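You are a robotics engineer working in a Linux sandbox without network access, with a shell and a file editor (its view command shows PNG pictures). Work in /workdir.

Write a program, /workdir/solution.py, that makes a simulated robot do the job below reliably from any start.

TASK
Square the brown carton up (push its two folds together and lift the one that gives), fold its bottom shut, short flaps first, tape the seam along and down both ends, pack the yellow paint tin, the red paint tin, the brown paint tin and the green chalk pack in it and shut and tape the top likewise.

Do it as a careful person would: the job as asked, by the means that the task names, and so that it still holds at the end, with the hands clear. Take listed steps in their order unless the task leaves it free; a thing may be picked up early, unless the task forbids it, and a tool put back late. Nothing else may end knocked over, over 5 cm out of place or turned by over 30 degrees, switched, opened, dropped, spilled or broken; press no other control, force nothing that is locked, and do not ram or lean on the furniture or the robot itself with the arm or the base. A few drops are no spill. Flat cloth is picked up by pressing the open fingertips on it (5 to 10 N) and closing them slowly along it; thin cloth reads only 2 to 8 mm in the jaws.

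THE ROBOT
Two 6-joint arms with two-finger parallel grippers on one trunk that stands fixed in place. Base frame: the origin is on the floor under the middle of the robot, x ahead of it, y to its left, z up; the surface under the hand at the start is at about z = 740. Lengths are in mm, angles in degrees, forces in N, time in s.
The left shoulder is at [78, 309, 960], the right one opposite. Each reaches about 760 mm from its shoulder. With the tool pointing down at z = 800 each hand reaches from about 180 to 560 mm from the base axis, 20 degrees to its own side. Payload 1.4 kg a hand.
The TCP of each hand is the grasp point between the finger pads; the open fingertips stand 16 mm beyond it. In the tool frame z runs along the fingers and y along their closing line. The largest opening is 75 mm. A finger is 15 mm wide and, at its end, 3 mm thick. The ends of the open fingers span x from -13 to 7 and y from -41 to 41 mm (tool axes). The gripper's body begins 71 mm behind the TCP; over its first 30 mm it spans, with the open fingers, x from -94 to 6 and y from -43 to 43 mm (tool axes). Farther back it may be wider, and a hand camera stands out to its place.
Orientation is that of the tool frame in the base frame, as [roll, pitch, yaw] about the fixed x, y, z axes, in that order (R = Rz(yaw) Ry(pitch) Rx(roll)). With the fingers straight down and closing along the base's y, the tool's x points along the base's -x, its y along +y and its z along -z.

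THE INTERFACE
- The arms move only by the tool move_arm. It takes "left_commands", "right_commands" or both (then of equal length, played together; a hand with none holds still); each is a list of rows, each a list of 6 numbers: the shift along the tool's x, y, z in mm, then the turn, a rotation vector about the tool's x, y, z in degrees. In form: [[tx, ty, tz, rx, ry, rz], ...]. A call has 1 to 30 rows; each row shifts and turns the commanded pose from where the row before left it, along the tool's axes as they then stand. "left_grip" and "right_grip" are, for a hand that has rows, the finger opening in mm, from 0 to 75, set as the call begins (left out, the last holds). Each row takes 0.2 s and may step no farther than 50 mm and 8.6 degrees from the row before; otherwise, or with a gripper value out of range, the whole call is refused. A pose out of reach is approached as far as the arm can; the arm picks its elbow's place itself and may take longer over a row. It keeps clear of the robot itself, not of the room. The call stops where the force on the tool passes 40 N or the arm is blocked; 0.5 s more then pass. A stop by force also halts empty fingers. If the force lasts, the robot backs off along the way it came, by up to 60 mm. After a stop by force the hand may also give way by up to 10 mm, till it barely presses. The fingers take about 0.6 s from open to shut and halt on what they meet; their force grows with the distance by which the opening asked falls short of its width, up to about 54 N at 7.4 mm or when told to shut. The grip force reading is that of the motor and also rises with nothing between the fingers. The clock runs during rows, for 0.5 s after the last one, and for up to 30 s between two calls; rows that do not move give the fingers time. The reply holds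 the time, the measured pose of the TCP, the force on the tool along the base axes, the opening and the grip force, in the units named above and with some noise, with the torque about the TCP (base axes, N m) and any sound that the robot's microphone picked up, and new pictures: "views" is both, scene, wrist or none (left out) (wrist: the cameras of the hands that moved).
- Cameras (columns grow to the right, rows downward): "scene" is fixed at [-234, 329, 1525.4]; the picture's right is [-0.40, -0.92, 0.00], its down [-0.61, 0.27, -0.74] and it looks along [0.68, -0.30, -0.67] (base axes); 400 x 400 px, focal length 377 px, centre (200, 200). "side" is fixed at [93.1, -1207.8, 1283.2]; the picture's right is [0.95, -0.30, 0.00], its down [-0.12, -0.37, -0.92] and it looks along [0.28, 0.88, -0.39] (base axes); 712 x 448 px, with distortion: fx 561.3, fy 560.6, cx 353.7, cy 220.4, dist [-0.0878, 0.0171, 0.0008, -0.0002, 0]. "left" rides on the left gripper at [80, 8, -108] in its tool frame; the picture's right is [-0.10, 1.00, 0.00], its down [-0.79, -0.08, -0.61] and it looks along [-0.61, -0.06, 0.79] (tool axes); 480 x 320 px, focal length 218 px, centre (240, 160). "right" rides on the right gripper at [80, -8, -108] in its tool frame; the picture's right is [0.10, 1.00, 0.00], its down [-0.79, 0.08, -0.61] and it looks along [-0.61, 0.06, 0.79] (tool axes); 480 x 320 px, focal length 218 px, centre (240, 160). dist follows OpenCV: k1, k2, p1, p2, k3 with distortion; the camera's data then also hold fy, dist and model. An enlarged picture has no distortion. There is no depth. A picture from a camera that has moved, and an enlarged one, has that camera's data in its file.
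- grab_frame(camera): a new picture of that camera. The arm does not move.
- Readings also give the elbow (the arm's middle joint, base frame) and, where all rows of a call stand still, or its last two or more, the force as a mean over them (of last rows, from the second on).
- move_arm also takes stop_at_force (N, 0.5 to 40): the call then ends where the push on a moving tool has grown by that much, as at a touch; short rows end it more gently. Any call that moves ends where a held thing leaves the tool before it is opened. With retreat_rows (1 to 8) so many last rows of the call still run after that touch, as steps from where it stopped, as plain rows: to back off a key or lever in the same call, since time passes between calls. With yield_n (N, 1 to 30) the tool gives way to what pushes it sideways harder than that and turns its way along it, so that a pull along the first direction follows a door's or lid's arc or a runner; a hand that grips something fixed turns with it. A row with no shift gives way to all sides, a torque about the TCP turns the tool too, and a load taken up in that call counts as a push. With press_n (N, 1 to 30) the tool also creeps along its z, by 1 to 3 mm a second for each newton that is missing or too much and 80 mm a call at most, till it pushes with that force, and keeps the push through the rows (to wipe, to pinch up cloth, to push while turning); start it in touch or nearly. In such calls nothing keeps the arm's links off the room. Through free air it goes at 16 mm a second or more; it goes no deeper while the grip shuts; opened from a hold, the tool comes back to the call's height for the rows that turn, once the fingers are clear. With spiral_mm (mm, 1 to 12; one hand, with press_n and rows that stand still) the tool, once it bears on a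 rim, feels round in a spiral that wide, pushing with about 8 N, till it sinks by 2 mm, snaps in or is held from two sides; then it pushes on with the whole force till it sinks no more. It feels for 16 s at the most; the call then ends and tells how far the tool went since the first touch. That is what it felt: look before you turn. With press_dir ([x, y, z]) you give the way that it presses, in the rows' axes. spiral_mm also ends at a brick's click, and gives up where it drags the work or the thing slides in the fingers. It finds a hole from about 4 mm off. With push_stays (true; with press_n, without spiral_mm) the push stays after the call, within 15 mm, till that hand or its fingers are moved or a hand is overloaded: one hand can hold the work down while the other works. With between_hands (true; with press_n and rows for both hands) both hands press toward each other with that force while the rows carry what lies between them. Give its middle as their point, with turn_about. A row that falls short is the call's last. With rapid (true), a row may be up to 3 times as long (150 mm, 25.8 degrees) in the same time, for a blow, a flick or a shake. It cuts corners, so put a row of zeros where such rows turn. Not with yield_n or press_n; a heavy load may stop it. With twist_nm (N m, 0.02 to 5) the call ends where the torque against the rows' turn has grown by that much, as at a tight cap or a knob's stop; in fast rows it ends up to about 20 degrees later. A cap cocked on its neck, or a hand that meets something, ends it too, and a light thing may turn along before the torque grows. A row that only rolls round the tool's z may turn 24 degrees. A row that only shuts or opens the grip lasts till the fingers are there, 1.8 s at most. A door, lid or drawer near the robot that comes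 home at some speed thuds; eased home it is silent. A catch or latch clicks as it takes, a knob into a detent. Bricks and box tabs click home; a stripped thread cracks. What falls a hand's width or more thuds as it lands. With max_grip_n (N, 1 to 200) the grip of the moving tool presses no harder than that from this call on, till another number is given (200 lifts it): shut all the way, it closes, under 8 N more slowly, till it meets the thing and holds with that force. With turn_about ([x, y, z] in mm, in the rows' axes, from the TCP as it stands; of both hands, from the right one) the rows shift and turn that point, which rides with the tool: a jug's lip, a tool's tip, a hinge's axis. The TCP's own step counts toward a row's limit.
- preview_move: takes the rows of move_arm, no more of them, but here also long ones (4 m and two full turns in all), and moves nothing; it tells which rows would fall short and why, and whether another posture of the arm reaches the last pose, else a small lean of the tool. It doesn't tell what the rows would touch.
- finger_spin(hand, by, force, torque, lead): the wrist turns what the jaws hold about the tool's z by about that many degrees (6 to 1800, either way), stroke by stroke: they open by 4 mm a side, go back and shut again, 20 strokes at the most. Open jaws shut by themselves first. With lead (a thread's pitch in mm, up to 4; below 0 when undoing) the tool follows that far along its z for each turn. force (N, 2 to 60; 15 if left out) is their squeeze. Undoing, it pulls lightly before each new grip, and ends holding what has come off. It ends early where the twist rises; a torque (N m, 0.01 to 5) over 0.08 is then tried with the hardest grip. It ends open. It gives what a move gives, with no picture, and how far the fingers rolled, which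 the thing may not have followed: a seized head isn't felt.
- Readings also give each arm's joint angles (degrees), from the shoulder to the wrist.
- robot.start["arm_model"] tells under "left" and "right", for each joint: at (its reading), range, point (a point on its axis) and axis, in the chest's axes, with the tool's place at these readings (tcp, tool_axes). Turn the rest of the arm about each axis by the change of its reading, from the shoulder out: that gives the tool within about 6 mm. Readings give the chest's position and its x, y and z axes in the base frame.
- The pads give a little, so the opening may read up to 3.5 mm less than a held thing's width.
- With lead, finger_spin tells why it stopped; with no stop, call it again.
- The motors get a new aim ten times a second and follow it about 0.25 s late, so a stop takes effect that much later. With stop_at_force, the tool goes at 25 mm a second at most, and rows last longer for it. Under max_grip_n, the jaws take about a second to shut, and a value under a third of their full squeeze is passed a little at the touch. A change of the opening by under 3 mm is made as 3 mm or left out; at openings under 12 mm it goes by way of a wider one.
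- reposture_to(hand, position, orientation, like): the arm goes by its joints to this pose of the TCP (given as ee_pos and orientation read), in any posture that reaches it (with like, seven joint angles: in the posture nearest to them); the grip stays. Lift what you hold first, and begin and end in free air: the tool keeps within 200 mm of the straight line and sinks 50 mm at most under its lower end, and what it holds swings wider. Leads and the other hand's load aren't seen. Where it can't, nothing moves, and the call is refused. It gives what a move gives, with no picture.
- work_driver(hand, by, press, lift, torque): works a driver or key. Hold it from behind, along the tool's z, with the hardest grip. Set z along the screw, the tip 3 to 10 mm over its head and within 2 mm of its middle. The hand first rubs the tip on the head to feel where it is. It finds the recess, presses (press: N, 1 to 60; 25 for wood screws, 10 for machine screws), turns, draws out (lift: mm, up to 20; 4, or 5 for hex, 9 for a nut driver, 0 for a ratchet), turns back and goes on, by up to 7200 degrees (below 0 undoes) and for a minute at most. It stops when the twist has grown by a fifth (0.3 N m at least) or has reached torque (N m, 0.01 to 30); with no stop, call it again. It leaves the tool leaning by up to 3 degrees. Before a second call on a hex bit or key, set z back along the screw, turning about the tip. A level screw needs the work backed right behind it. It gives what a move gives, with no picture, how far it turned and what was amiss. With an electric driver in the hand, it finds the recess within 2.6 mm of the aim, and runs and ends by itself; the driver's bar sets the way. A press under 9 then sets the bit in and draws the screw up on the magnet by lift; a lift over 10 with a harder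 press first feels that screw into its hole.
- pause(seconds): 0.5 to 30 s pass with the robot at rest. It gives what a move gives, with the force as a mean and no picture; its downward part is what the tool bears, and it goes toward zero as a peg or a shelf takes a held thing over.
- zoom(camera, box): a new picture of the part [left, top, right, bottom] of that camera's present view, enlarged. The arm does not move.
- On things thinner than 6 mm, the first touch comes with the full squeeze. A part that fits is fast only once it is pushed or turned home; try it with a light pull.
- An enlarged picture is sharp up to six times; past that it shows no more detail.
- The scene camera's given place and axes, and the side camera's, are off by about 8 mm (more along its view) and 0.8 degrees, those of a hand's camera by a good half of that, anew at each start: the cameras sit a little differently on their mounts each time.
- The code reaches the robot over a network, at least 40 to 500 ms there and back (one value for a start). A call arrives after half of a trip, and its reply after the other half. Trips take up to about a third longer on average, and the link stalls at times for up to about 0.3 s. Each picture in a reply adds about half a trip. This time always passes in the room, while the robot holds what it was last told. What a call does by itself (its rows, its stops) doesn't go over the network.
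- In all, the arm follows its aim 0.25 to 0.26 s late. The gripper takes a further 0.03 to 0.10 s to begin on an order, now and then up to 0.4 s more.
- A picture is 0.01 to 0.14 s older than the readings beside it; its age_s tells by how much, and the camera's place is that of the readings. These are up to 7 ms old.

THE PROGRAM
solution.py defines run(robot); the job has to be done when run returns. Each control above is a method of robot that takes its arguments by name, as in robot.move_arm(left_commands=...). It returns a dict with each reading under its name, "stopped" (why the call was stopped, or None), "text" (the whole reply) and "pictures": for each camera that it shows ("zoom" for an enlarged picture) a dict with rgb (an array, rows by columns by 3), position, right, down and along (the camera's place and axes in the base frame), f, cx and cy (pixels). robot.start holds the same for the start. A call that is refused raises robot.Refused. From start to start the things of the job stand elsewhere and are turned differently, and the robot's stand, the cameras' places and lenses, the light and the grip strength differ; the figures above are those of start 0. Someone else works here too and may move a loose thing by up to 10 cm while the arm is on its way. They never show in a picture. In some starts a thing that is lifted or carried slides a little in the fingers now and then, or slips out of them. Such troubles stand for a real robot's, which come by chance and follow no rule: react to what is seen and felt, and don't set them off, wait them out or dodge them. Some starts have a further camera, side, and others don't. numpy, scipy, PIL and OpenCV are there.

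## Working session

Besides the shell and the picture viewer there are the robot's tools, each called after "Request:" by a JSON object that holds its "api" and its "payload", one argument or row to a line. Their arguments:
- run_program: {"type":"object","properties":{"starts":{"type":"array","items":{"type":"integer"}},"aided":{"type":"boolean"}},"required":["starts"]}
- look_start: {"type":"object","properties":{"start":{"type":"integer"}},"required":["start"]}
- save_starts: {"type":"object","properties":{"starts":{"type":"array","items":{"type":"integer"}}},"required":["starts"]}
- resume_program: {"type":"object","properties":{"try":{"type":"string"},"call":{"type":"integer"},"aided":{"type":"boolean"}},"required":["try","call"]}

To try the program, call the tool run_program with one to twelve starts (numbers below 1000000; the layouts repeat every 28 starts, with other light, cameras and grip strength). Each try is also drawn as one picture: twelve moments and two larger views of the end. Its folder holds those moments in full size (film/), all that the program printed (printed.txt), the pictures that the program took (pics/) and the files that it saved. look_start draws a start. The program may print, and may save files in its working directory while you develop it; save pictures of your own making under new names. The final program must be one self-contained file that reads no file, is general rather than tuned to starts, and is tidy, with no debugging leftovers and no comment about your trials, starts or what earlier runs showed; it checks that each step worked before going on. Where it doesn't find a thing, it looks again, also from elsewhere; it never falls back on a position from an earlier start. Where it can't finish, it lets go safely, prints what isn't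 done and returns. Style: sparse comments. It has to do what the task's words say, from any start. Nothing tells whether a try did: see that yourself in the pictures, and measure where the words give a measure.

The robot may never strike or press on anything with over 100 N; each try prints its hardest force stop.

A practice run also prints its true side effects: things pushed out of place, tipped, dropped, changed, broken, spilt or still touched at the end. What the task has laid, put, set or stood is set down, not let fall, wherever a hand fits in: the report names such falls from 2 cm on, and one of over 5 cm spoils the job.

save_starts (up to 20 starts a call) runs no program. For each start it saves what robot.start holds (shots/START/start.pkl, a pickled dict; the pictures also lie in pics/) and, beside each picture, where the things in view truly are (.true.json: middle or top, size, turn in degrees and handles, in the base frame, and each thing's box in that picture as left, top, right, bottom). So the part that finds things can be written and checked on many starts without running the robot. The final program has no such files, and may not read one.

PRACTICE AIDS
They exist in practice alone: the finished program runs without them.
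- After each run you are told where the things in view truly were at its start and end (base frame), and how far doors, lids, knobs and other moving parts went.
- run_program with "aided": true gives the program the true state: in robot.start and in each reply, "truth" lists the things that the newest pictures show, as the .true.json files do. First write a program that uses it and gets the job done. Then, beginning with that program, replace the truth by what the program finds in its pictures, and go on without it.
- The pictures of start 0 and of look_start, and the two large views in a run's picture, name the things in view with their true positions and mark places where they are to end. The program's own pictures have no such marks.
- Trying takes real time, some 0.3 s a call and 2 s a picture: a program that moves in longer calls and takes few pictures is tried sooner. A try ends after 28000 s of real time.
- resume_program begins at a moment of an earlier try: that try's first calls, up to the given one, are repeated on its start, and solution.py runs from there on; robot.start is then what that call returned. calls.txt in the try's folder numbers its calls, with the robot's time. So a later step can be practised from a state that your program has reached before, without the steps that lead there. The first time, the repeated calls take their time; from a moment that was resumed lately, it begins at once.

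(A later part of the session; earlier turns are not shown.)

```bash
cd /workdir; for f in lib0 lib1 lib2 lib3 lib4; do echo "#### $f"; cat dev/$f.py; done
```

```text
#### lib0
import numpy as np, time, pickle, os
from scipy.spatial.transform import Rotation as Rot
np.set_printoptions(precision=1, suppress=True, linewidth=200)
def rpy(a): return Rot.from_euler('xyz', a, degrees=True).as_matrix()
def rv(v): return Rot.from_rotvec(np.asarray(v,float), degrees=True).as_matrix()
def lg(R): return Rot.from_matrix(R).as_rotvec(degrees=True)
def Rz(a): return rv([0,0,a])
def Ry(a): return rv([0,a,0])
def Rx(a): return rv([a,0,0])
DOWN=np.diag([-1.,1,-1])
def V(*a): return np.array(a,float)
class Bot:
    def __init__(s,robot):
        s.r=robot; s.last=robot.start; s.n=0
        s.cmd={h:s.pose(h) for h in ('left','right')}
    def pose(s,h): return np.array(s.last[h+'_ee_pos']), rpy(s.last[h+'_orientation'])
    def rows(s,h,way,step=40,turn=8):
        p,R=s.cmd[h]; out=[]
        for p1,R1 in way:
            p1=np.array(p1,float)
            w=lg(R.T@R1); n=max(1,int(np.ceil(max(np.linalg.norm(p1-p)/step,np.linalg.norm(w)/turn))))
            d=(p1-p)/n
            for i in range(n):
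                out.append([*map(float,R.T@d),*map(float,w/n)]); R=R@rv(w/n); p=p+d
        s.cmd[h]=(p,R)
        return out
    def go(s,left=None,right=None,lg_=None,rg=None,step=40,turn=8,say=True,**kw):
        rows={h:s.rows(h,w,step,turn) for h,w in (('left',left),('right',right)) if w}
        n=max(map(len,rows.values()))
        for h in rows: rows[h]+=[[0]*6]*(n-len(rows[h]))
        for i in range(0,n,30):
            a={h+'_commands':r[i:i+30] for h,r in rows.items()}
            if lg_ is not None: a['left_grip']=lg_
            if rg is not None: a['right_grip']=rg
            k=dict(kw)
            if i+30<n: k.pop('views',None)
            s.last=s.r.move_arm(**a,**k); s.n+=1
            if s.last['stopped']: print('STOP',s.last['stopped']); break
        if say:
            for h in rows: s.show(h)
        return s.last
    def show(s,h):
        p,R=s.pose(h); c,C=s.cmd[h]
        print(s.n,h,'t',s.last['time_s'],'p',p,'err',p-c,'rot',lg(R@C.T),'F',s.last[h+'_contact_force'],'w',s.last[h+'_gripper_width'],'q',s.last[h+'_joint angles'])
    def zoom(s,cam,box):
        s.n+=1; return s.r.zoom(camera=cam,box=[int(b) for b in box])
    def grab(s,cam):
        s.n+=1; return s.r.grab_frame(camera=cam)
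def project(pic,P):
    d=np.asarray(P,float)-pic['position']
    z=d@pic['along']
    x,y=d@pic['right']/z,d@pic['down']/z
    if 'dist' in pic:
        k1,k2,p1,p2,k3=pic['dist']; r2=x*x+y*y; k=1+k1*r2+k2*r2*r2+k3*r2**3
        x,y=x*k+2*p1*x*y+p2*(r2+2*x*x), y*k+p1*(r2+2*y*y)+2*p2*x*y
    return np.stack([pic['cx']+pic['f']*x,pic['cy']+pic.get('fy',pic['f'])*y],-1)
def zoom_at(b,cam,pic,P,half):
    u=project(pic,P); z=(np.asarray(P)-pic['position'])@pic['along']; H,W=pic['rgb'].shape[:2]
    hy=half*pic['f']/z; hx=hy*W/H
    return b.zoom(cam,[max(0,u[0]-hx),max(0,u[1]-hy),min(W,u[0]+hx),min(H,u[1]+hy)])
#### lib1
CAL6={'right':dict(off=V(-0.34,0.21,0.34,1.38,-0.88,1.85),ct=V(2.5,-1,0),base=V(12.29,-2.78,-2.29)),
      'left':dict(off=V(-0.4,-0.81,1.12,-1.98,0.08,-2.24),ct=V(6,1,-1),base=V(-5.69,1.11,0.51))}
class TBot(Bot):
    def __init__(s,robot,cal=CAL6,state=None):
        super().__init__(robot); s.cal=cal; s.log=[]; s.tgt={h:s.true(h) for h in SGN}
        if state:
            st=pickle.load(open(state[0],'rb'))[state[1]]; s.cmd=st['cmd']; s.tgt=st['tgt']; s.n=state[1]
        s.states={}
    def true(s,h,pose=None):
        c=s.cal[h]; p,R=fk(h,ik(h,*(pose or s.pose(h)))+c['off']); return p+R@c['ct']+c['base'],R
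    def read(s,h,p,R):
        c=s.cal[h]; q=ik(h,np.asarray(p,float)-c['base']-R@c['ct'],R)-c['off']
        if np.minimum(q-LIM[:,0],LIM[:,1]-q).min()<0: print('LIMIT',h,p,q)
        return fk(h,q)
    def mv(s,left=None,right=None,say=True,tr=False,**kw):
        W={}
        for h,w in (('left',left),('right',right)):
            if w: W[h]=[s.read(h,*x) for x in w]; s.tgt[h]=w[-1]
        r=s.go(**W,say=False,**kw)
        if r['stopped']:
            for h in W: s.cmd[h]=s.pose(h)
        s.log.append(({k:v for k,v in r.items() if k not in('pictures','text')},dict(s.cmd)))
        s.states[s.n]=dict(cmd=dict(s.cmd),tgt=dict(s.tgt)); pickle.dump(s.states,open('states.pkl','wb')); pickle.dump(s.log,open('log.pkl','wb'))
        if say:
            for h in W:
                p,R=s.true(h); print(s.n,h[0],'p',p,'err',p-s.tgt[h][0],'rot',lg(R@s.tgt[h][1].T),'F',r[h+'_contact_force'],'w',r[h+'_gripper_width'],*[l for l in r['text'].split('\n') if 'sound' in l or 'heard' in l])
        if tr: s.truth(r)
        return r
    def truth(s,r=None):
        if r is None or not r.get('pictures'): r=s.grab('scene')
        o=[]
        for t in r.get('truth',[]):
            n=t['name'].replace('brown carton ','')
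            if 'now' in t: o.append(''.join(w[0] for w in n.split())+('k' if 'back' in n else '')+f"={t['now']:.0f}")
            elif n in('brown carton','red tape gun'): o.append(f"{n}{t['centre']} yaw{t['yaw']} tilt{t.get('tilt')}")
        print('   T',' '.join(sorted(o))); return r
def at(P,R,local): return (np.asarray(P,float)-R@V(*local),R)
TIP=(0,0,16)
KP=V(80,80,80,10.5,10.5,10)
def jac(h,q):
    p,R=fk(h,q); J=[]
    for e in np.eye(6):
        p2,R2=fk(h,q+0.01*e); J.append(np.r_[(p2-p)/np.radians(.01)/1000,lg(R2@R.T)/.01])
    return np.array(J)
def push(h,pose,F,local=(0,0,0)):
    p,R=pose; q=ik(h,p,R); F=np.asarray(F,float)
    return fk(h,q+np.degrees(jac(h,q)@np.r_[F,np.cross(R@V(*local)/1000,F)]/KP))
def comp(A,B): return (A[0]+A[1]@B[0],A[1]@B[1])
def inv(A): return (-A[1].T@A[0],A[1].T)
ROLLER=V(105,-62,0)
def gunpose(P,yaw,lean):
    G=Rz(yaw)@Ry(-lean)@np.array([[0,1,0],[0,0,-1],[-1,0,0.]])
    return (np.asarray(P,float)-G@ROLLER,G)
def wrench(h,pose,loads):
    p,R=pose; q=ik(h,p,R); W=sum(np.r_[F,np.cross(R@np.asarray(l,float)/1000,F)] for F,l in loads)
    return fk(h,q+np.degrees(jac(h,q)@W/KP))
#### lib2
def pinch(s,along,beta,flip,bend=0,depth=54):
    d=V(0,-s*sin(bend),cos(bend)); y=V(0,cos(bend),s*sin(bend))*flip; t=V(1,0,0)
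    z=-(d*cos(beta)+t*sin(beta))
    return Pose(V(along,s*71.7,0)+d*depth,np.c_[np.cross(y,z),y,z])
def yawof(W): return atan(W.R[1,0],W.R[0,0])
def hold(b,side,W,s=-1,beta=45):
    k=SIDE[side]; G=pinch(s,-50*k,-beta*k,k); g=W@G
    b.travel(side,g@Pose((0,0,-65)),60); b.move(**{side:g},step=15); b.move(**{side:[g]*3,side+'_grip':0},say=1)
    return G
def letgo(b,side):
    g=b.arms[side].aim
    b.move(**{side:[g]*2,side+'_grip':40}); b.move(**{side:g@Pose((0,0,-70))})


def fold_short(b,side,G,e,a0=0,deep=168):
    s=-SIDE[side]; other='left' if side=='right' else 'right'; arm,holder=b.arms[side],b.arms[other]
    held=holder.aim; W0=held@G.inverse(); yaw=yawof(W0); W0=Pose((*W0.p[:2],b.top),Rz(yaw)); PT=V(-3,0,16)
    def box(): return W0.moved(*(holder.pose.p-held.p)[:2],0)
    nrm=lambda a: W0.R@V(s*cos(a),0,sin(a))
    rot=lambda a: hand(yaw+90+s*np.interp(a,[0,60],[78,88]),np.interp(a,[0,90,130,165],[35,30,20,5]))
    off=lambda a: nrm(a)*(3.5+10*abs(nrm(a)@rot(a)[:,0]))
    def tip(a,out=0,F=0):
        r=np.interp(a,[0,90,140],[58,54,50])
        p=V(s*100,e,-3.5)+V(-s*sin(a),0,cos(a))*r
        return place(box()(p)+off(a)+nrm(a)*out,rot(a),PT).pushing(-F*nrm(a))
    b.travel(side,tip(a0,30),0); b.settle(side)
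    a=a0; F=2.5; hist=[]
    for i in range(20):
        g=min(a+20,deep)
        b.move(**{side:tip(g,0,F),other:held.pushing(F*nrm(g)*V(1,1,0),V(0,0,0))},step=12)
        p=box().inverse()(arm.pose(PT)-off(g))-V(s*100,0,-3.5); a=wrap(atan(-s*p[0],p[2])-90)+90
        lag=(arm.pose(PT)-arm.aim(PT))@nrm(g); print('   g %.0f a %.0f r %.0f F %.1f lag %.1f'%(g,a,np.hypot(p[0],p[2]),F,lag),box().p-W0.p,end=''); b.truth()
        F=np.clip(F+0.2*lag,0,12)
        hist.append(a)
        if a>deep-4 or (a>150 and F>6 and a-hist[-2]<3) or (F>11 and a-hist[-3]<3): break
    b.zoom('side',W0.p,250)
    b.move(**{side:[tip(a) for a in (150,135,120,100,85)]+[tip(85).moved(0,0,90)],other:held},step=15); upper(b); b.zoom('side',W0.p,250)

def held_at(b,side,s=-1):
    W=upper(b); c=V(*b.th['brown carton' if s<0 else 'back wall']['centre']); W=Pose((*(c-s*W.R[:,1]*71.7)[:2],b.top),W.R); b.blocks['box']=Block(W.moved(0,0,-50),108,80,122)
    return W.inverse()@b.arms[side].pose
def fold_long(b,W,a0=0,deep=88):
    yaw=yawof(W); PT=V(-3,0,16); S={'left':1,'right':-1}
    nrm=lambda s,a: W.R@V(0,s*cos(a),sin(a))
    def tip(h,a,out=0,F=0):
        s=S[h]; r=np.interp(a,[0,90],[56,46])
        p=V(-s*np.interp(a,[30,80],[0,15]),s*70,0)+V(0,-s*sin(a),cos(a))*r
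        return place(W(p)+nrm(s,a)*(8+out),hand(yaw+90-s*80,np.interp(a,[0,60],[50,55])),PT).pushing(-F*nrm(s,a))
    for h in S: b.travel(h,tip(h,a0,30),0)
    b.settle(*S)
    a=a0; F=0; hist=[]
    for i in range(20):
        g=min(a+12,deep)
        b.move(**{h:tip(h,g,0,F) for h in S},step=12); A=[]; L=[]
        for h,s in S.items():
            arm=b.arms[h]; p=W.inverse()(arm.pose(PT)-8*nrm(s,g))-V(0,s*70,0); A.append(max(0,atan(-s*p[1],p[2]))); L.append((arm.pose(PT)-arm.aim(PT))@nrm(s,g))
        a=np.mean(A); print('   g %.0f F %.1f'%(g,F),V(*A),V(*L),end=''); b.truth()
        F=np.clip(F+0.2*np.mean(L),0,14); hist.append(a)
        if i%3==2: b.zoom('side',W.p,250)
        if a>deep-4 or (F>12 and a-hist[-3]<3): break
    b.zoom('scene',W.p,200); b.zoom('side',W.p,250)
    b.move(**{h:[tip(h,a) for a in (70,55,45)]+[tip(h,45,20).moved(0,0,40)] for h in S},step=12); upper(b); b.zoom('side',W.p,250)
def block(b,W): b.blocks['box']=Block(W.moved(0,0,-50),108,80,122)
PT=V(-3,0,16)
def hinge(W,name):
    yaw,d,z={'front':(0,70,0),'right':(90,100,-3.5),'back':(180,70,0),'left':(270,100,-3.5)}[name]
    return W@Pose((0,0,z),Rz(yaw))@Pose((0,-d,0))
def push_flap(b,side,H,e,rot,a0,deep,F=2.5,hold=None,r=(58,54,50)):
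    arm=b.arms[side]; holder=b.arms.get(hold); held=holder.aim if hold else None; p0=holder.pose.p if hold else None
    now=lambda: H.moved(*(holder.pose.p-p0)[:2],0) if hold else H
    nrm=lambda a: H.R@V(0,-cos(a),sin(a))
    off=lambda a: nrm(a)*(3.5+10*abs(nrm(a)@rot(a)[:,0])+3*abs(nrm(a)@rot(a)[:,1]))
    def tip(a,out=0,F=0):
        rr=np.interp(a,[0,90,140],r)
        return place(now()(e,rr*sin(a),rr*cos(a))+off(a)+nrm(a)*out,rot(a),PT).pushing(-F*nrm(a))
    b.travel(side,tip(a0,30),0,ignore=('box',) if a0>20 else ()); b.settle(side)
    a=a0; hist=[]
    for i in range(20):
        g=min(a+20,deep)
        b.move(**{side:tip(g,0,F)},**({hold:held.pushing(F*nrm(g)*V(1,1,0),V(0,0,0))} if hold else {}),step=12)
        p=now().inverse()(arm.pose(PT)-off(g)); a=wrap(atan(p[1],p[2])-90)+90
        lag=(arm.pose(PT)-arm.aim(PT))@nrm(g); print('   g %.0f a %.0f r %.0f F %.1f lag %.1f'%(g,a,np.hypot(p[1],p[2]),F,lag),now().p-H.p,end=''); b.truth()
        F=np.clip(F+0.2*lag,0,12); hist.append(a)
        if a>deep-4 or (F>9 and i>2 and a-hist[-2]<3): break
    return tip
def roll_flap(b,W,s,beta=-65,deep=78,along=-80,a0=0,N=3,grip=True):
    G=lambda a: W@pinch(s,along,beta,1,a)
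    def P(a):
        g=G(a); k=min(1,max(0,a)/25); h=W(along,s*71.7,0)
        g=g.pushing(-N*UP*min(1,a/10+.3),g.R.T@(h-g.p)); g.wrench=g.wrench+np.r_[0,0,0,W.R[:,0]*s*0.28*k]; return g
    if grip:
        b.travel('left',G(a0)@Pose((0,0,-50)),45); b.move(left=G(a0),step=15); b.move(left=[G(a0)]*3,left_grip=0,say=1,tr=1)
    for lo,hi in ((a0,30),(30,55),(55,deep)):
        b.move(left=[P(a) for a in np.linspace(lo,hi,7)[1:]],step=10,swing=4,say=1); upper(b)
    b.zoom('side',W.p,250)
    b.move(left=[P(a) for a in (70,60,50)]+[G(42)],step=10,swing=4)
    b.move(left=[b.left.aim]*2,left_grip=20); b.move(left=b.left.aim@Pose((0,0,-50)),tr=1); b.zoom('side',W.p,250)
def carry(b,W,W2,s=1):
    G=pinch(s,-30,-45,1); g=W@G
    b.travel('left',g@Pose((0,0,-65)),60); b.move(left=g,step=15); b.move(left=[g]*3,left_grip=0,say=1)
    b.move(left=[g.moved(0,0,20),(W2@G).moved(0,0,20),W2@G],step=15,swing=4); letgo(b,'left')
#### lib3
ROLLER=V(105,-62,0); COM=V(-10,-10,0)
NAT=Pose((-85,-23,0),Ry(-25)@DOWN); REV=Pose((-82,-23,0),Ry(-15)@Rz(180)@DOWN)
def gun_truth(b):
    t=b.truth(('right','side'),False).get('red tape gun'); print('  gun',t and (t['centre'],t['yaw'],t['tilt']))
    if t: R=Rz(t['yaw']); return Pose(V(*t['centre'][:2],769)+R@V(36,8.5,0),R)
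def take_gun(b,G,grasp):
    g=G@grasp; a=b.right
    b.travel('right',g.moved(0,0,70),55,ignore=('red tape gun',)); b.move(right=g,step=15); b.settle('right'); b.move(right=[g]*4,right_grip=0,say=1)
    gi=grasp.inverse(); a.load=(4.7,gi(COM)); a.held=np.c_[gi(GUN[:,:3]),GUN[:,3]]
    if not b.move(right=g.moved(0,0,50),step=15,say=1):
        a.load=None; a.held=np.zeros((0,4)); b.move(right=[g.moved(0,0,70)]*2,right_grip=55); take_gun(b,gun_truth(b),grasp)
def put_gun(b,G,grasp):
    g=G@grasp; a=b.right
    b.move(right=g.moved(0,0,8),step=15); b.settle('right'); b.move(right=g,step=4); a.load=None; a.held=np.zeros((0,4)); b.move(right=g,say=1)
    b.move(right=[g]*3,right_grip=55); b.move(right=g.moved(0,0,70))
def gunpose(W,u,z,lean,n=0):
    R=W.R@Ry(-lean)@np.array([[0,1,0],[0,0,-1],[-1,0,0.]])
    return place(W(u,n,z),R,ROLLER)
def press(b,W,u=-65,tilt=35,N=12):
    P=lambda z,F=0: place(W(u,0,z),hand(yawof(W),tilt),V(5,0,16)).pushing(-F*UP)
    b.travel('left',P(80),75); b.settle('left'); b.move(left=P(42,3),step=10,say=1,tr=1)
    b.move(left=P(25,9),step=5,say=1,tr=1,left_grip=60); b.move(left=P(12,11),step=5,say=1,tr=1,left_grip=45); b.move(left=P(3,N),step=4,say=1,tr=1)
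    return P

GUN=np.array([[28*cos(a),28*sin(a),0,32] for a in range(0,360,60)]+[[g,-23,0,20] for g in (-70,-100,-130,-160,-178)]+[[105,-62,0,26],[70,-45,0,26]],float)
class Roller:
    def __init__(s,b,W):
        s.b,s.W=b,W; s.shift,s.bias=b.keep.get('roller',(np.zeros(3),np.zeros(3)))
    def pose(s,p,a,lean,F):
        nrm=V(-sin(a),0,cos(a)); p=V(p[0],0,p[1])+s.shift+s.bias-nrm*F*1.0
        return (gunpose(s.W,p[0],p[2],lean,p[1])@REV).pushing(-F*(s.W.R@nrm),REV.inverse()(ROLLER))
    def at(s): return (s.W.inverse()@s.b.right.pose@REV.inverse())(ROLLER)
    def step(s,p,a,lean,F,learn=True,left=None):
        b=s.b; b.keep['roller']=(s.shift,s.bias); nrm=V(-sin(a),0,cos(a))
        b.move(right=s.pose(p,a,lean,F),left=left,step=6,swing=3)
        e=s.at()+nrm*F*1.0-V(p[0],0,p[1])-s.shift
        print('    %d'%b.robot.n,V(*p),'l %.0f F %.1f e'%(lean,F),e,'shift',s.shift,'bias',s.bias,b.reply.get('heard',''))
        if np.abs(e).max()>25: raise Trouble('roller')
        if learn:
            s.shift=s.shift+nrm*(e@nrm)*(F>3); s.bias=s.bias-0.6*e; s.bias=s.bias-nrm*(s.bias@nrm)
        b.keep['roller']=(s.shift,s.bias); return e
    def corner(s,k,angles,lean,F=1.5):
        P=[s.pose((k*97-17.5*sin(a),-3.5+17.5*cos(a)),a,lean,F) for a in angles]
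        s.b.move(right=P,step=4,swing=3); print('    corner',s.at()-s.shift)
def carry(b,W,W2,s=1,a=0,along=-30,beta=-45,lift=15):
    G=pinch(s,along,beta,1,a); g=W@G
    b.travel('left',g@Pose((0,0,-65)),50); b.move(left=g,step=15); b.move(left=[g]*3,left_grip=0,say=1)
    b.move(left=[g.moved(0,0,lift),(W2@G).moved(0,0,lift),W2@G],step=15,swing=4); letgo(b,'left')
#### lib4
import itertools
def squeeze(side,alpha,pitch,flip,at,half=103.5,out=0):
    s=SIDE[side]; t=V(0,sin(pitch),cos(pitch)); z=cos(alpha)*t+sin(alpha)*V(s,0,0); y=flip*s*np.cross(V(1,0,0),t)
    R=np.c_[np.cross(y,z),y,z]; edge=V(-13 if R[0,0]*s<0 else 7,0,16)
    return place(V(-s*(half+out),*at),R,edge),edge
def resting(x,y,yaw,ph,lift=0):
    R=Rz(yaw)@Rx(-ph); C=V(*[[0,n,v] for n in (-73.5,73.5) for v in (54,-121.5)])
    return Pose((x,y,740+lift-(C@R.T)[:,2].min()),R)
def two_hands(b,way,opts,width=60,turnby=0,F=7):
    A=Pose((0,0,0),Rz(turnby)); half=73.5 if turnby else 103.5; G={}
    for h in SIDE:
        best=(-999,)
        for o in itertools.product(*opts):
            sc=99
            for B,out in [(B,0) for B in way]+[(way[0],30),(way[-1],30)]:
                q=b.arms[h].joints(B@A@squeeze(h,*o,half,out)[0]); sc=min(sc,slack(q))
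                if sc<best[0]: break
                S=balls(h,q,hand_balls(width)); box=Block(B@Pose((0,0,-34)),103.5,73.5,88)
                sc=min(sc,((S[:,2]-S[:,3]).min()-740)/1.5,2*box.gap(S[np.r_[3:8,11:len(S)]]))
            best=max(best,(sc,o))
        print(h,best); G[h]=best[1]
    def P(h,B,out=0,F=0):
        g,e=squeeze(h,*G[h],half,out); return (B@A@g).pushing((B@A).R[:,0]*SIDE[h]*F,e)
    b.blocks['box']=Block(way[0]@Pose((0,0,-34)),103.5,73.5,88)
    for h in SIDE: b.travel(h,P(h,way[0],30),width)
    b.settle(*SIDE)
    b.move(**{h:[P(h,way[0],4),P(h,way[0],0,F)] for h in SIDE},step=8,say=1)
    b.move(**{h:[P(h,B,0,F) for B in way[:len(way)//2]] for h in SIDE},step=15,swing=4,say=1)
    b.zoom('side',way[0].p,300); print(b.carton().p-way[len(way)//2-1].p)
    b.move(**{h:[P(h,B,0,F) for B in way[len(way)//2:]] for h in SIDE},step=15,swing=4,say=1)
    b.move(**{h:[P(h,way[-1],3),P(h,way[-1],30)] for h in SIDE},step=8,say=1,views='wrist')
    c=b.carton(True); print('landed',c.p-way[-1].p,c.R)
def wayof(a,z,lift=20,n=7):
    a,z=V(*a),V(*z); return [resting(*a)]+[resting(*(a+(z-a)*k),lift) for k in np.linspace(0,1,n)]+[resting(*z)]
def astride(side,gamma,pitch,at,width=75,half=103.5,out=0):
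    s=SIDE[side]; t=V(0,sin(pitch),cos(pitch)); z=cos(gamma)*t+sin(gamma)*V(s,0,0); y=s*(sin(gamma)*t-cos(gamma)*V(s,0,0))
    edge=V(-3,s*width/2,16)
    return place(V(-s*(half+out),*at),np.c_[np.cross(y,z),y,z],edge),edge
PLAT=Block(Pose((20,0,860)),150,420,35)
def drag(b,W,W2,z=-25,F=8,flaps=True,turnby=0):
    A=Pose((0,0,0),Rz(turnby)); half=73.5 if turnby else 103.5
    way=[W.toward(W2,k) for k in np.linspace(0,1,5)]; G={}
    box=lambda W: Block(W.moved(0,0,(740+W.p[2]+71*flaps)/2-W.p[2]),103.5,73.5,(W.p[2]+71*flaps-740)/2)
    def P(h,o,B,out=0,F=0):
        g,e=astride(h,*o,(0,z),0,half,out+2); return (B@A@g).pushing((B@A).R[:,0]*SIDE[h]*F,e)
    for h in SIDE:
        best=(-999,)
        for o in itertools.product((35,45,55,65),range(120,241,15)):
            sc=99
            for B,out in [(B,0) for B in way]+[(way[0],25),(way[-1],25)]:
                q=b.arms[h].joints(P(h,o,B,out)); sc=min(sc,slack(q))
                if sc<best[0]: break
                S=balls(h,q,hand_balls(0))
                sc=min(sc,((S[:,2]-S[:,3]).min()-740)/1.5,1.5*box(B).gap(S[np.r_[3:8,11:len(S)]]),PLAT.gap(S),b.blocks['red tape gun'].gap(S))
            best=max(best,(sc,o))
        print(h,best); G[h]=best[1]
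    b.blocks['box']=box(W); b.blocks['platform']=PLAT
    for h in SIDE: b.travel(h,P(h,G[h],W,25),0)
    b.settle(*SIDE)
    b.move(**{h:[P(h,G[h],W,4),P(h,G[h],W,0,F)] for h in SIDE},step=8)
    b.move(**{h:[P(h,G[h],B,0,F) for B in way] for h in SIDE},step=15,swing=4,say=1)
    b.move(**{h:[P(h,G[h],W2,3),P(h,G[h],W2,25)] for h in SIDE},step=8); b.blocks['box']=box(W2)
def home(b,*hands):
    for h in hands or SIDE: b.travel(h,Pose((380,340*SIDE[h],980),hand(0,10)))
def up(b):
    W=upper(b); W=Pose((*W.p[:2],b.top),W.R); block(b,W); return W
def long_flap(b,W,s,beta=-83,along=-86,N=3):
    yaw=yawof(W); n,tilt,free={1:(-35,12,44),-1:(-8,8,32)}[s]
    H=lambda z,F=0: place(W(0,n,z),hand(yaw+90,tilt),V(-3,0,16)).pushing(-F*UP)
    G=lambda a: W@pinch(s,along,beta,1,a)
    def P(a):
        g=G(a); k=min(1,max(0,a)/25); h=W(along,s*71.7,0)
        g=g.pushing(-N*UP*min(1,a/10+.3),g.R.T@(h-g.p)); g.wrench=g.wrench+np.r_[0,0,0,W.R[:,0]*s*0.28*k]; return g
    b.travel('right',H(85),75); b.move(right=H(60),step=15); b.settle('right'); b.move(right=[H(20),H(-4,4)],step=6,say=1,tr=1)
    b.travel('left',G(0)@Pose((0,0,-50)),45); b.move(left=G(0),step=15); b.move(left=[G(0)]*3,left_grip=0,say=1,tr=1)
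    b.move(left=[P(a) for a in np.linspace(0,free,7)[1:]],step=10,swing=4,say=1,tr=1); b.zoom('side',W.p,200)
    b.move(right=[H(20),H(90)],step=15,tr=1)
    b.move(left=[P(a) for a in np.linspace(free,82,7)[1:]],step=10,swing=4,say=1,tr=1)
    b.move(left=[P(a) for a in (70,60,50)]+[G(42)],step=10,swing=4)
    b.move(left=[b.left.aim]*2,left_grip=20); b.move(left=b.left.aim@Pose((0,0,-50)),tr=1); b.zoom('side',W.p,200)
ARC=19*np.pi/2
def track(s):
    """Roller centre and surface angle at distance s along the way, 0 over the middle of the seam; negative before it."""
    k=-1 if s>0 else 1; d=abs(s)-97; a=90*np.clip(d/ARC,0,1)
    return V(k*(min(abs(s),97)+19*sin(a)),0,-3.5+19*cos(a)-max(0,d-ARC)),-k*a
def along(p):
    u,z=abs(p[0])-97,p[2]+3.5
    return -np.sign(p[0])*(97+(u if u<0 else ARC-z if z<0 else ARC*atan(u,z)/90))
class Roller:
    def __init__(s,b,W):
        s.b,s.W=b,W; s.shift,s.drag=b.keep.get('roller',(np.zeros(3),0.))
    def at(s): return (s.W.inverse()@s.b.right.pose@REV.inverse())(ROLLER)-s.shift*(1,0,1)
    def pose(s,d,lean,F,out=0):
        p,a=track(d); nrm=V(-sin(a),0,cos(a)); t=V(-cos(a),0,-sin(a)); p=p+s.shift+nrm*(out-F)
        return (gunpose(s.W,p[0],p[2],lean,p[1])@REV).pushing(s.W.R@(s.drag*t-F*nrm),REV.inverse()(ROLLER))
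    def step(s,d,lean,F,left=None):
        b=s.b; b.keep['roller']=(s.shift,s.drag)
        b.move(right=s.pose(d,lean,F),left=left,step=6,swing=3)
        p=s.at(); got=along(p); q,a=track(got); nrm=V(-sin(a),0,cos(a)); e=(p-q)@nrm
        print('    %d d %.0f l %.0f F %.1f lag %.1f out %.1f n %.1f drag %.1f'%(b.robot.n,d,lean,F,d-got,e,p[1],s.drag),'shift',s.shift,b.reply.get('heard',''))
        if abs(d-got)>35 or abs(e)>25: raise Trouble('roller')
        s.drag=np.clip(s.drag+0.08*(d-got),-1,4); s.shift=s.shift+nrm*e*(F>3)-V(0,0.5*p[1],0)
        b.keep['roller']=(s.shift,s.drag); return d-got
    def reach(s,d,lean,F,left=None):
        for _ in range(6):
            if s.step(d,lean,F,left)<3: return
        raise Trouble('roller')
def tape(b,W):
    b.keep.pop('roller',0); b.blocks['box']=Block(W.moved(0,0,(740+W.p[2]+55)/2-W.p[2]),104,76,(W.p[2]+55-740)/2)
    b.travel('right',gunpose(W,145,-45,0)@REV); b.settle('right')
    P=press(b,W,-72,42); W=Pose((*upper(b).p[:2],W.p[2]),W.R); Z=lambda: b.zoom('side',W(0,0,0),150); print(W.p,yawof(W))
    r=Roller(b,W); E=97+ARC+45
    b.move(right=r.pose(-E,0,0,4),step=5); b.settle('right')
    r.step(-E,0,6.5); r.drag=0.8
    for d in (-E+10,-E+20,-E+30,-E+38): r.step(d,0,6.5)
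    for d in (-130,-120,-110,-100): r.step(d,0,1.5)
    r.reach(-88,0,1.5)
    for d in (-88,-76,-63,-50,-35): r.step(d,0,6)
    b.move(left=[P(4,0),P(20),P(20).moved(W.R@V(-100,60,50))],tr=1); Z()
    b.blocks['box']=Block(W.moved(0,0,(740+W.p[2]+3)/2-W.p[2]),104,76,(W.p[2]+3-740)/2)
    H=lambda z,F=0,S=0: place(W(0,52,z),hand(-90,50)@Rz(-90),V(-3,0,16)).pushing(-F*UP-S*W.R[:,0])
    b.travel('left',Pose((330,330,1000),hand(-30,30)),0)
    for d in (-20,-5,10,25,40,55,70,82): r.step(d,np.interp(d,(-35,82),(0,52)),6)
    b.travel('left',H(35)); b.settle('left'); b.move(left=[H(8),H(4,15)],step=8,say=1,tr=1); Z()
    r.step(90,55,6)
    for d in (95,105,115,125): r.step(d,58,1.5)
    r.reach(137,58,1.5)
    Z=lambda: b.zoom('scene',W(-100,0,-20),90)
    for d in (137,146,155,164,E): r.step(d,58,6.5,left=H(4,15,3))
    b.truth(); Z()
    for l in (52,46,40,34,28):
        r.step(E,l,5)
        if 'snap' in str(b.reply.get('heard')): break
    r.drag=0
    b.move(right=r.pose(E,l,0,20),left=H(4,15),step=5); print(b.reply.get('heard')); Z()
    b.move(right=r.pose(E,l,0,25).moved(0,0,70),left=[H(4,0),H(35)],step=10,tr=1); Z()
```

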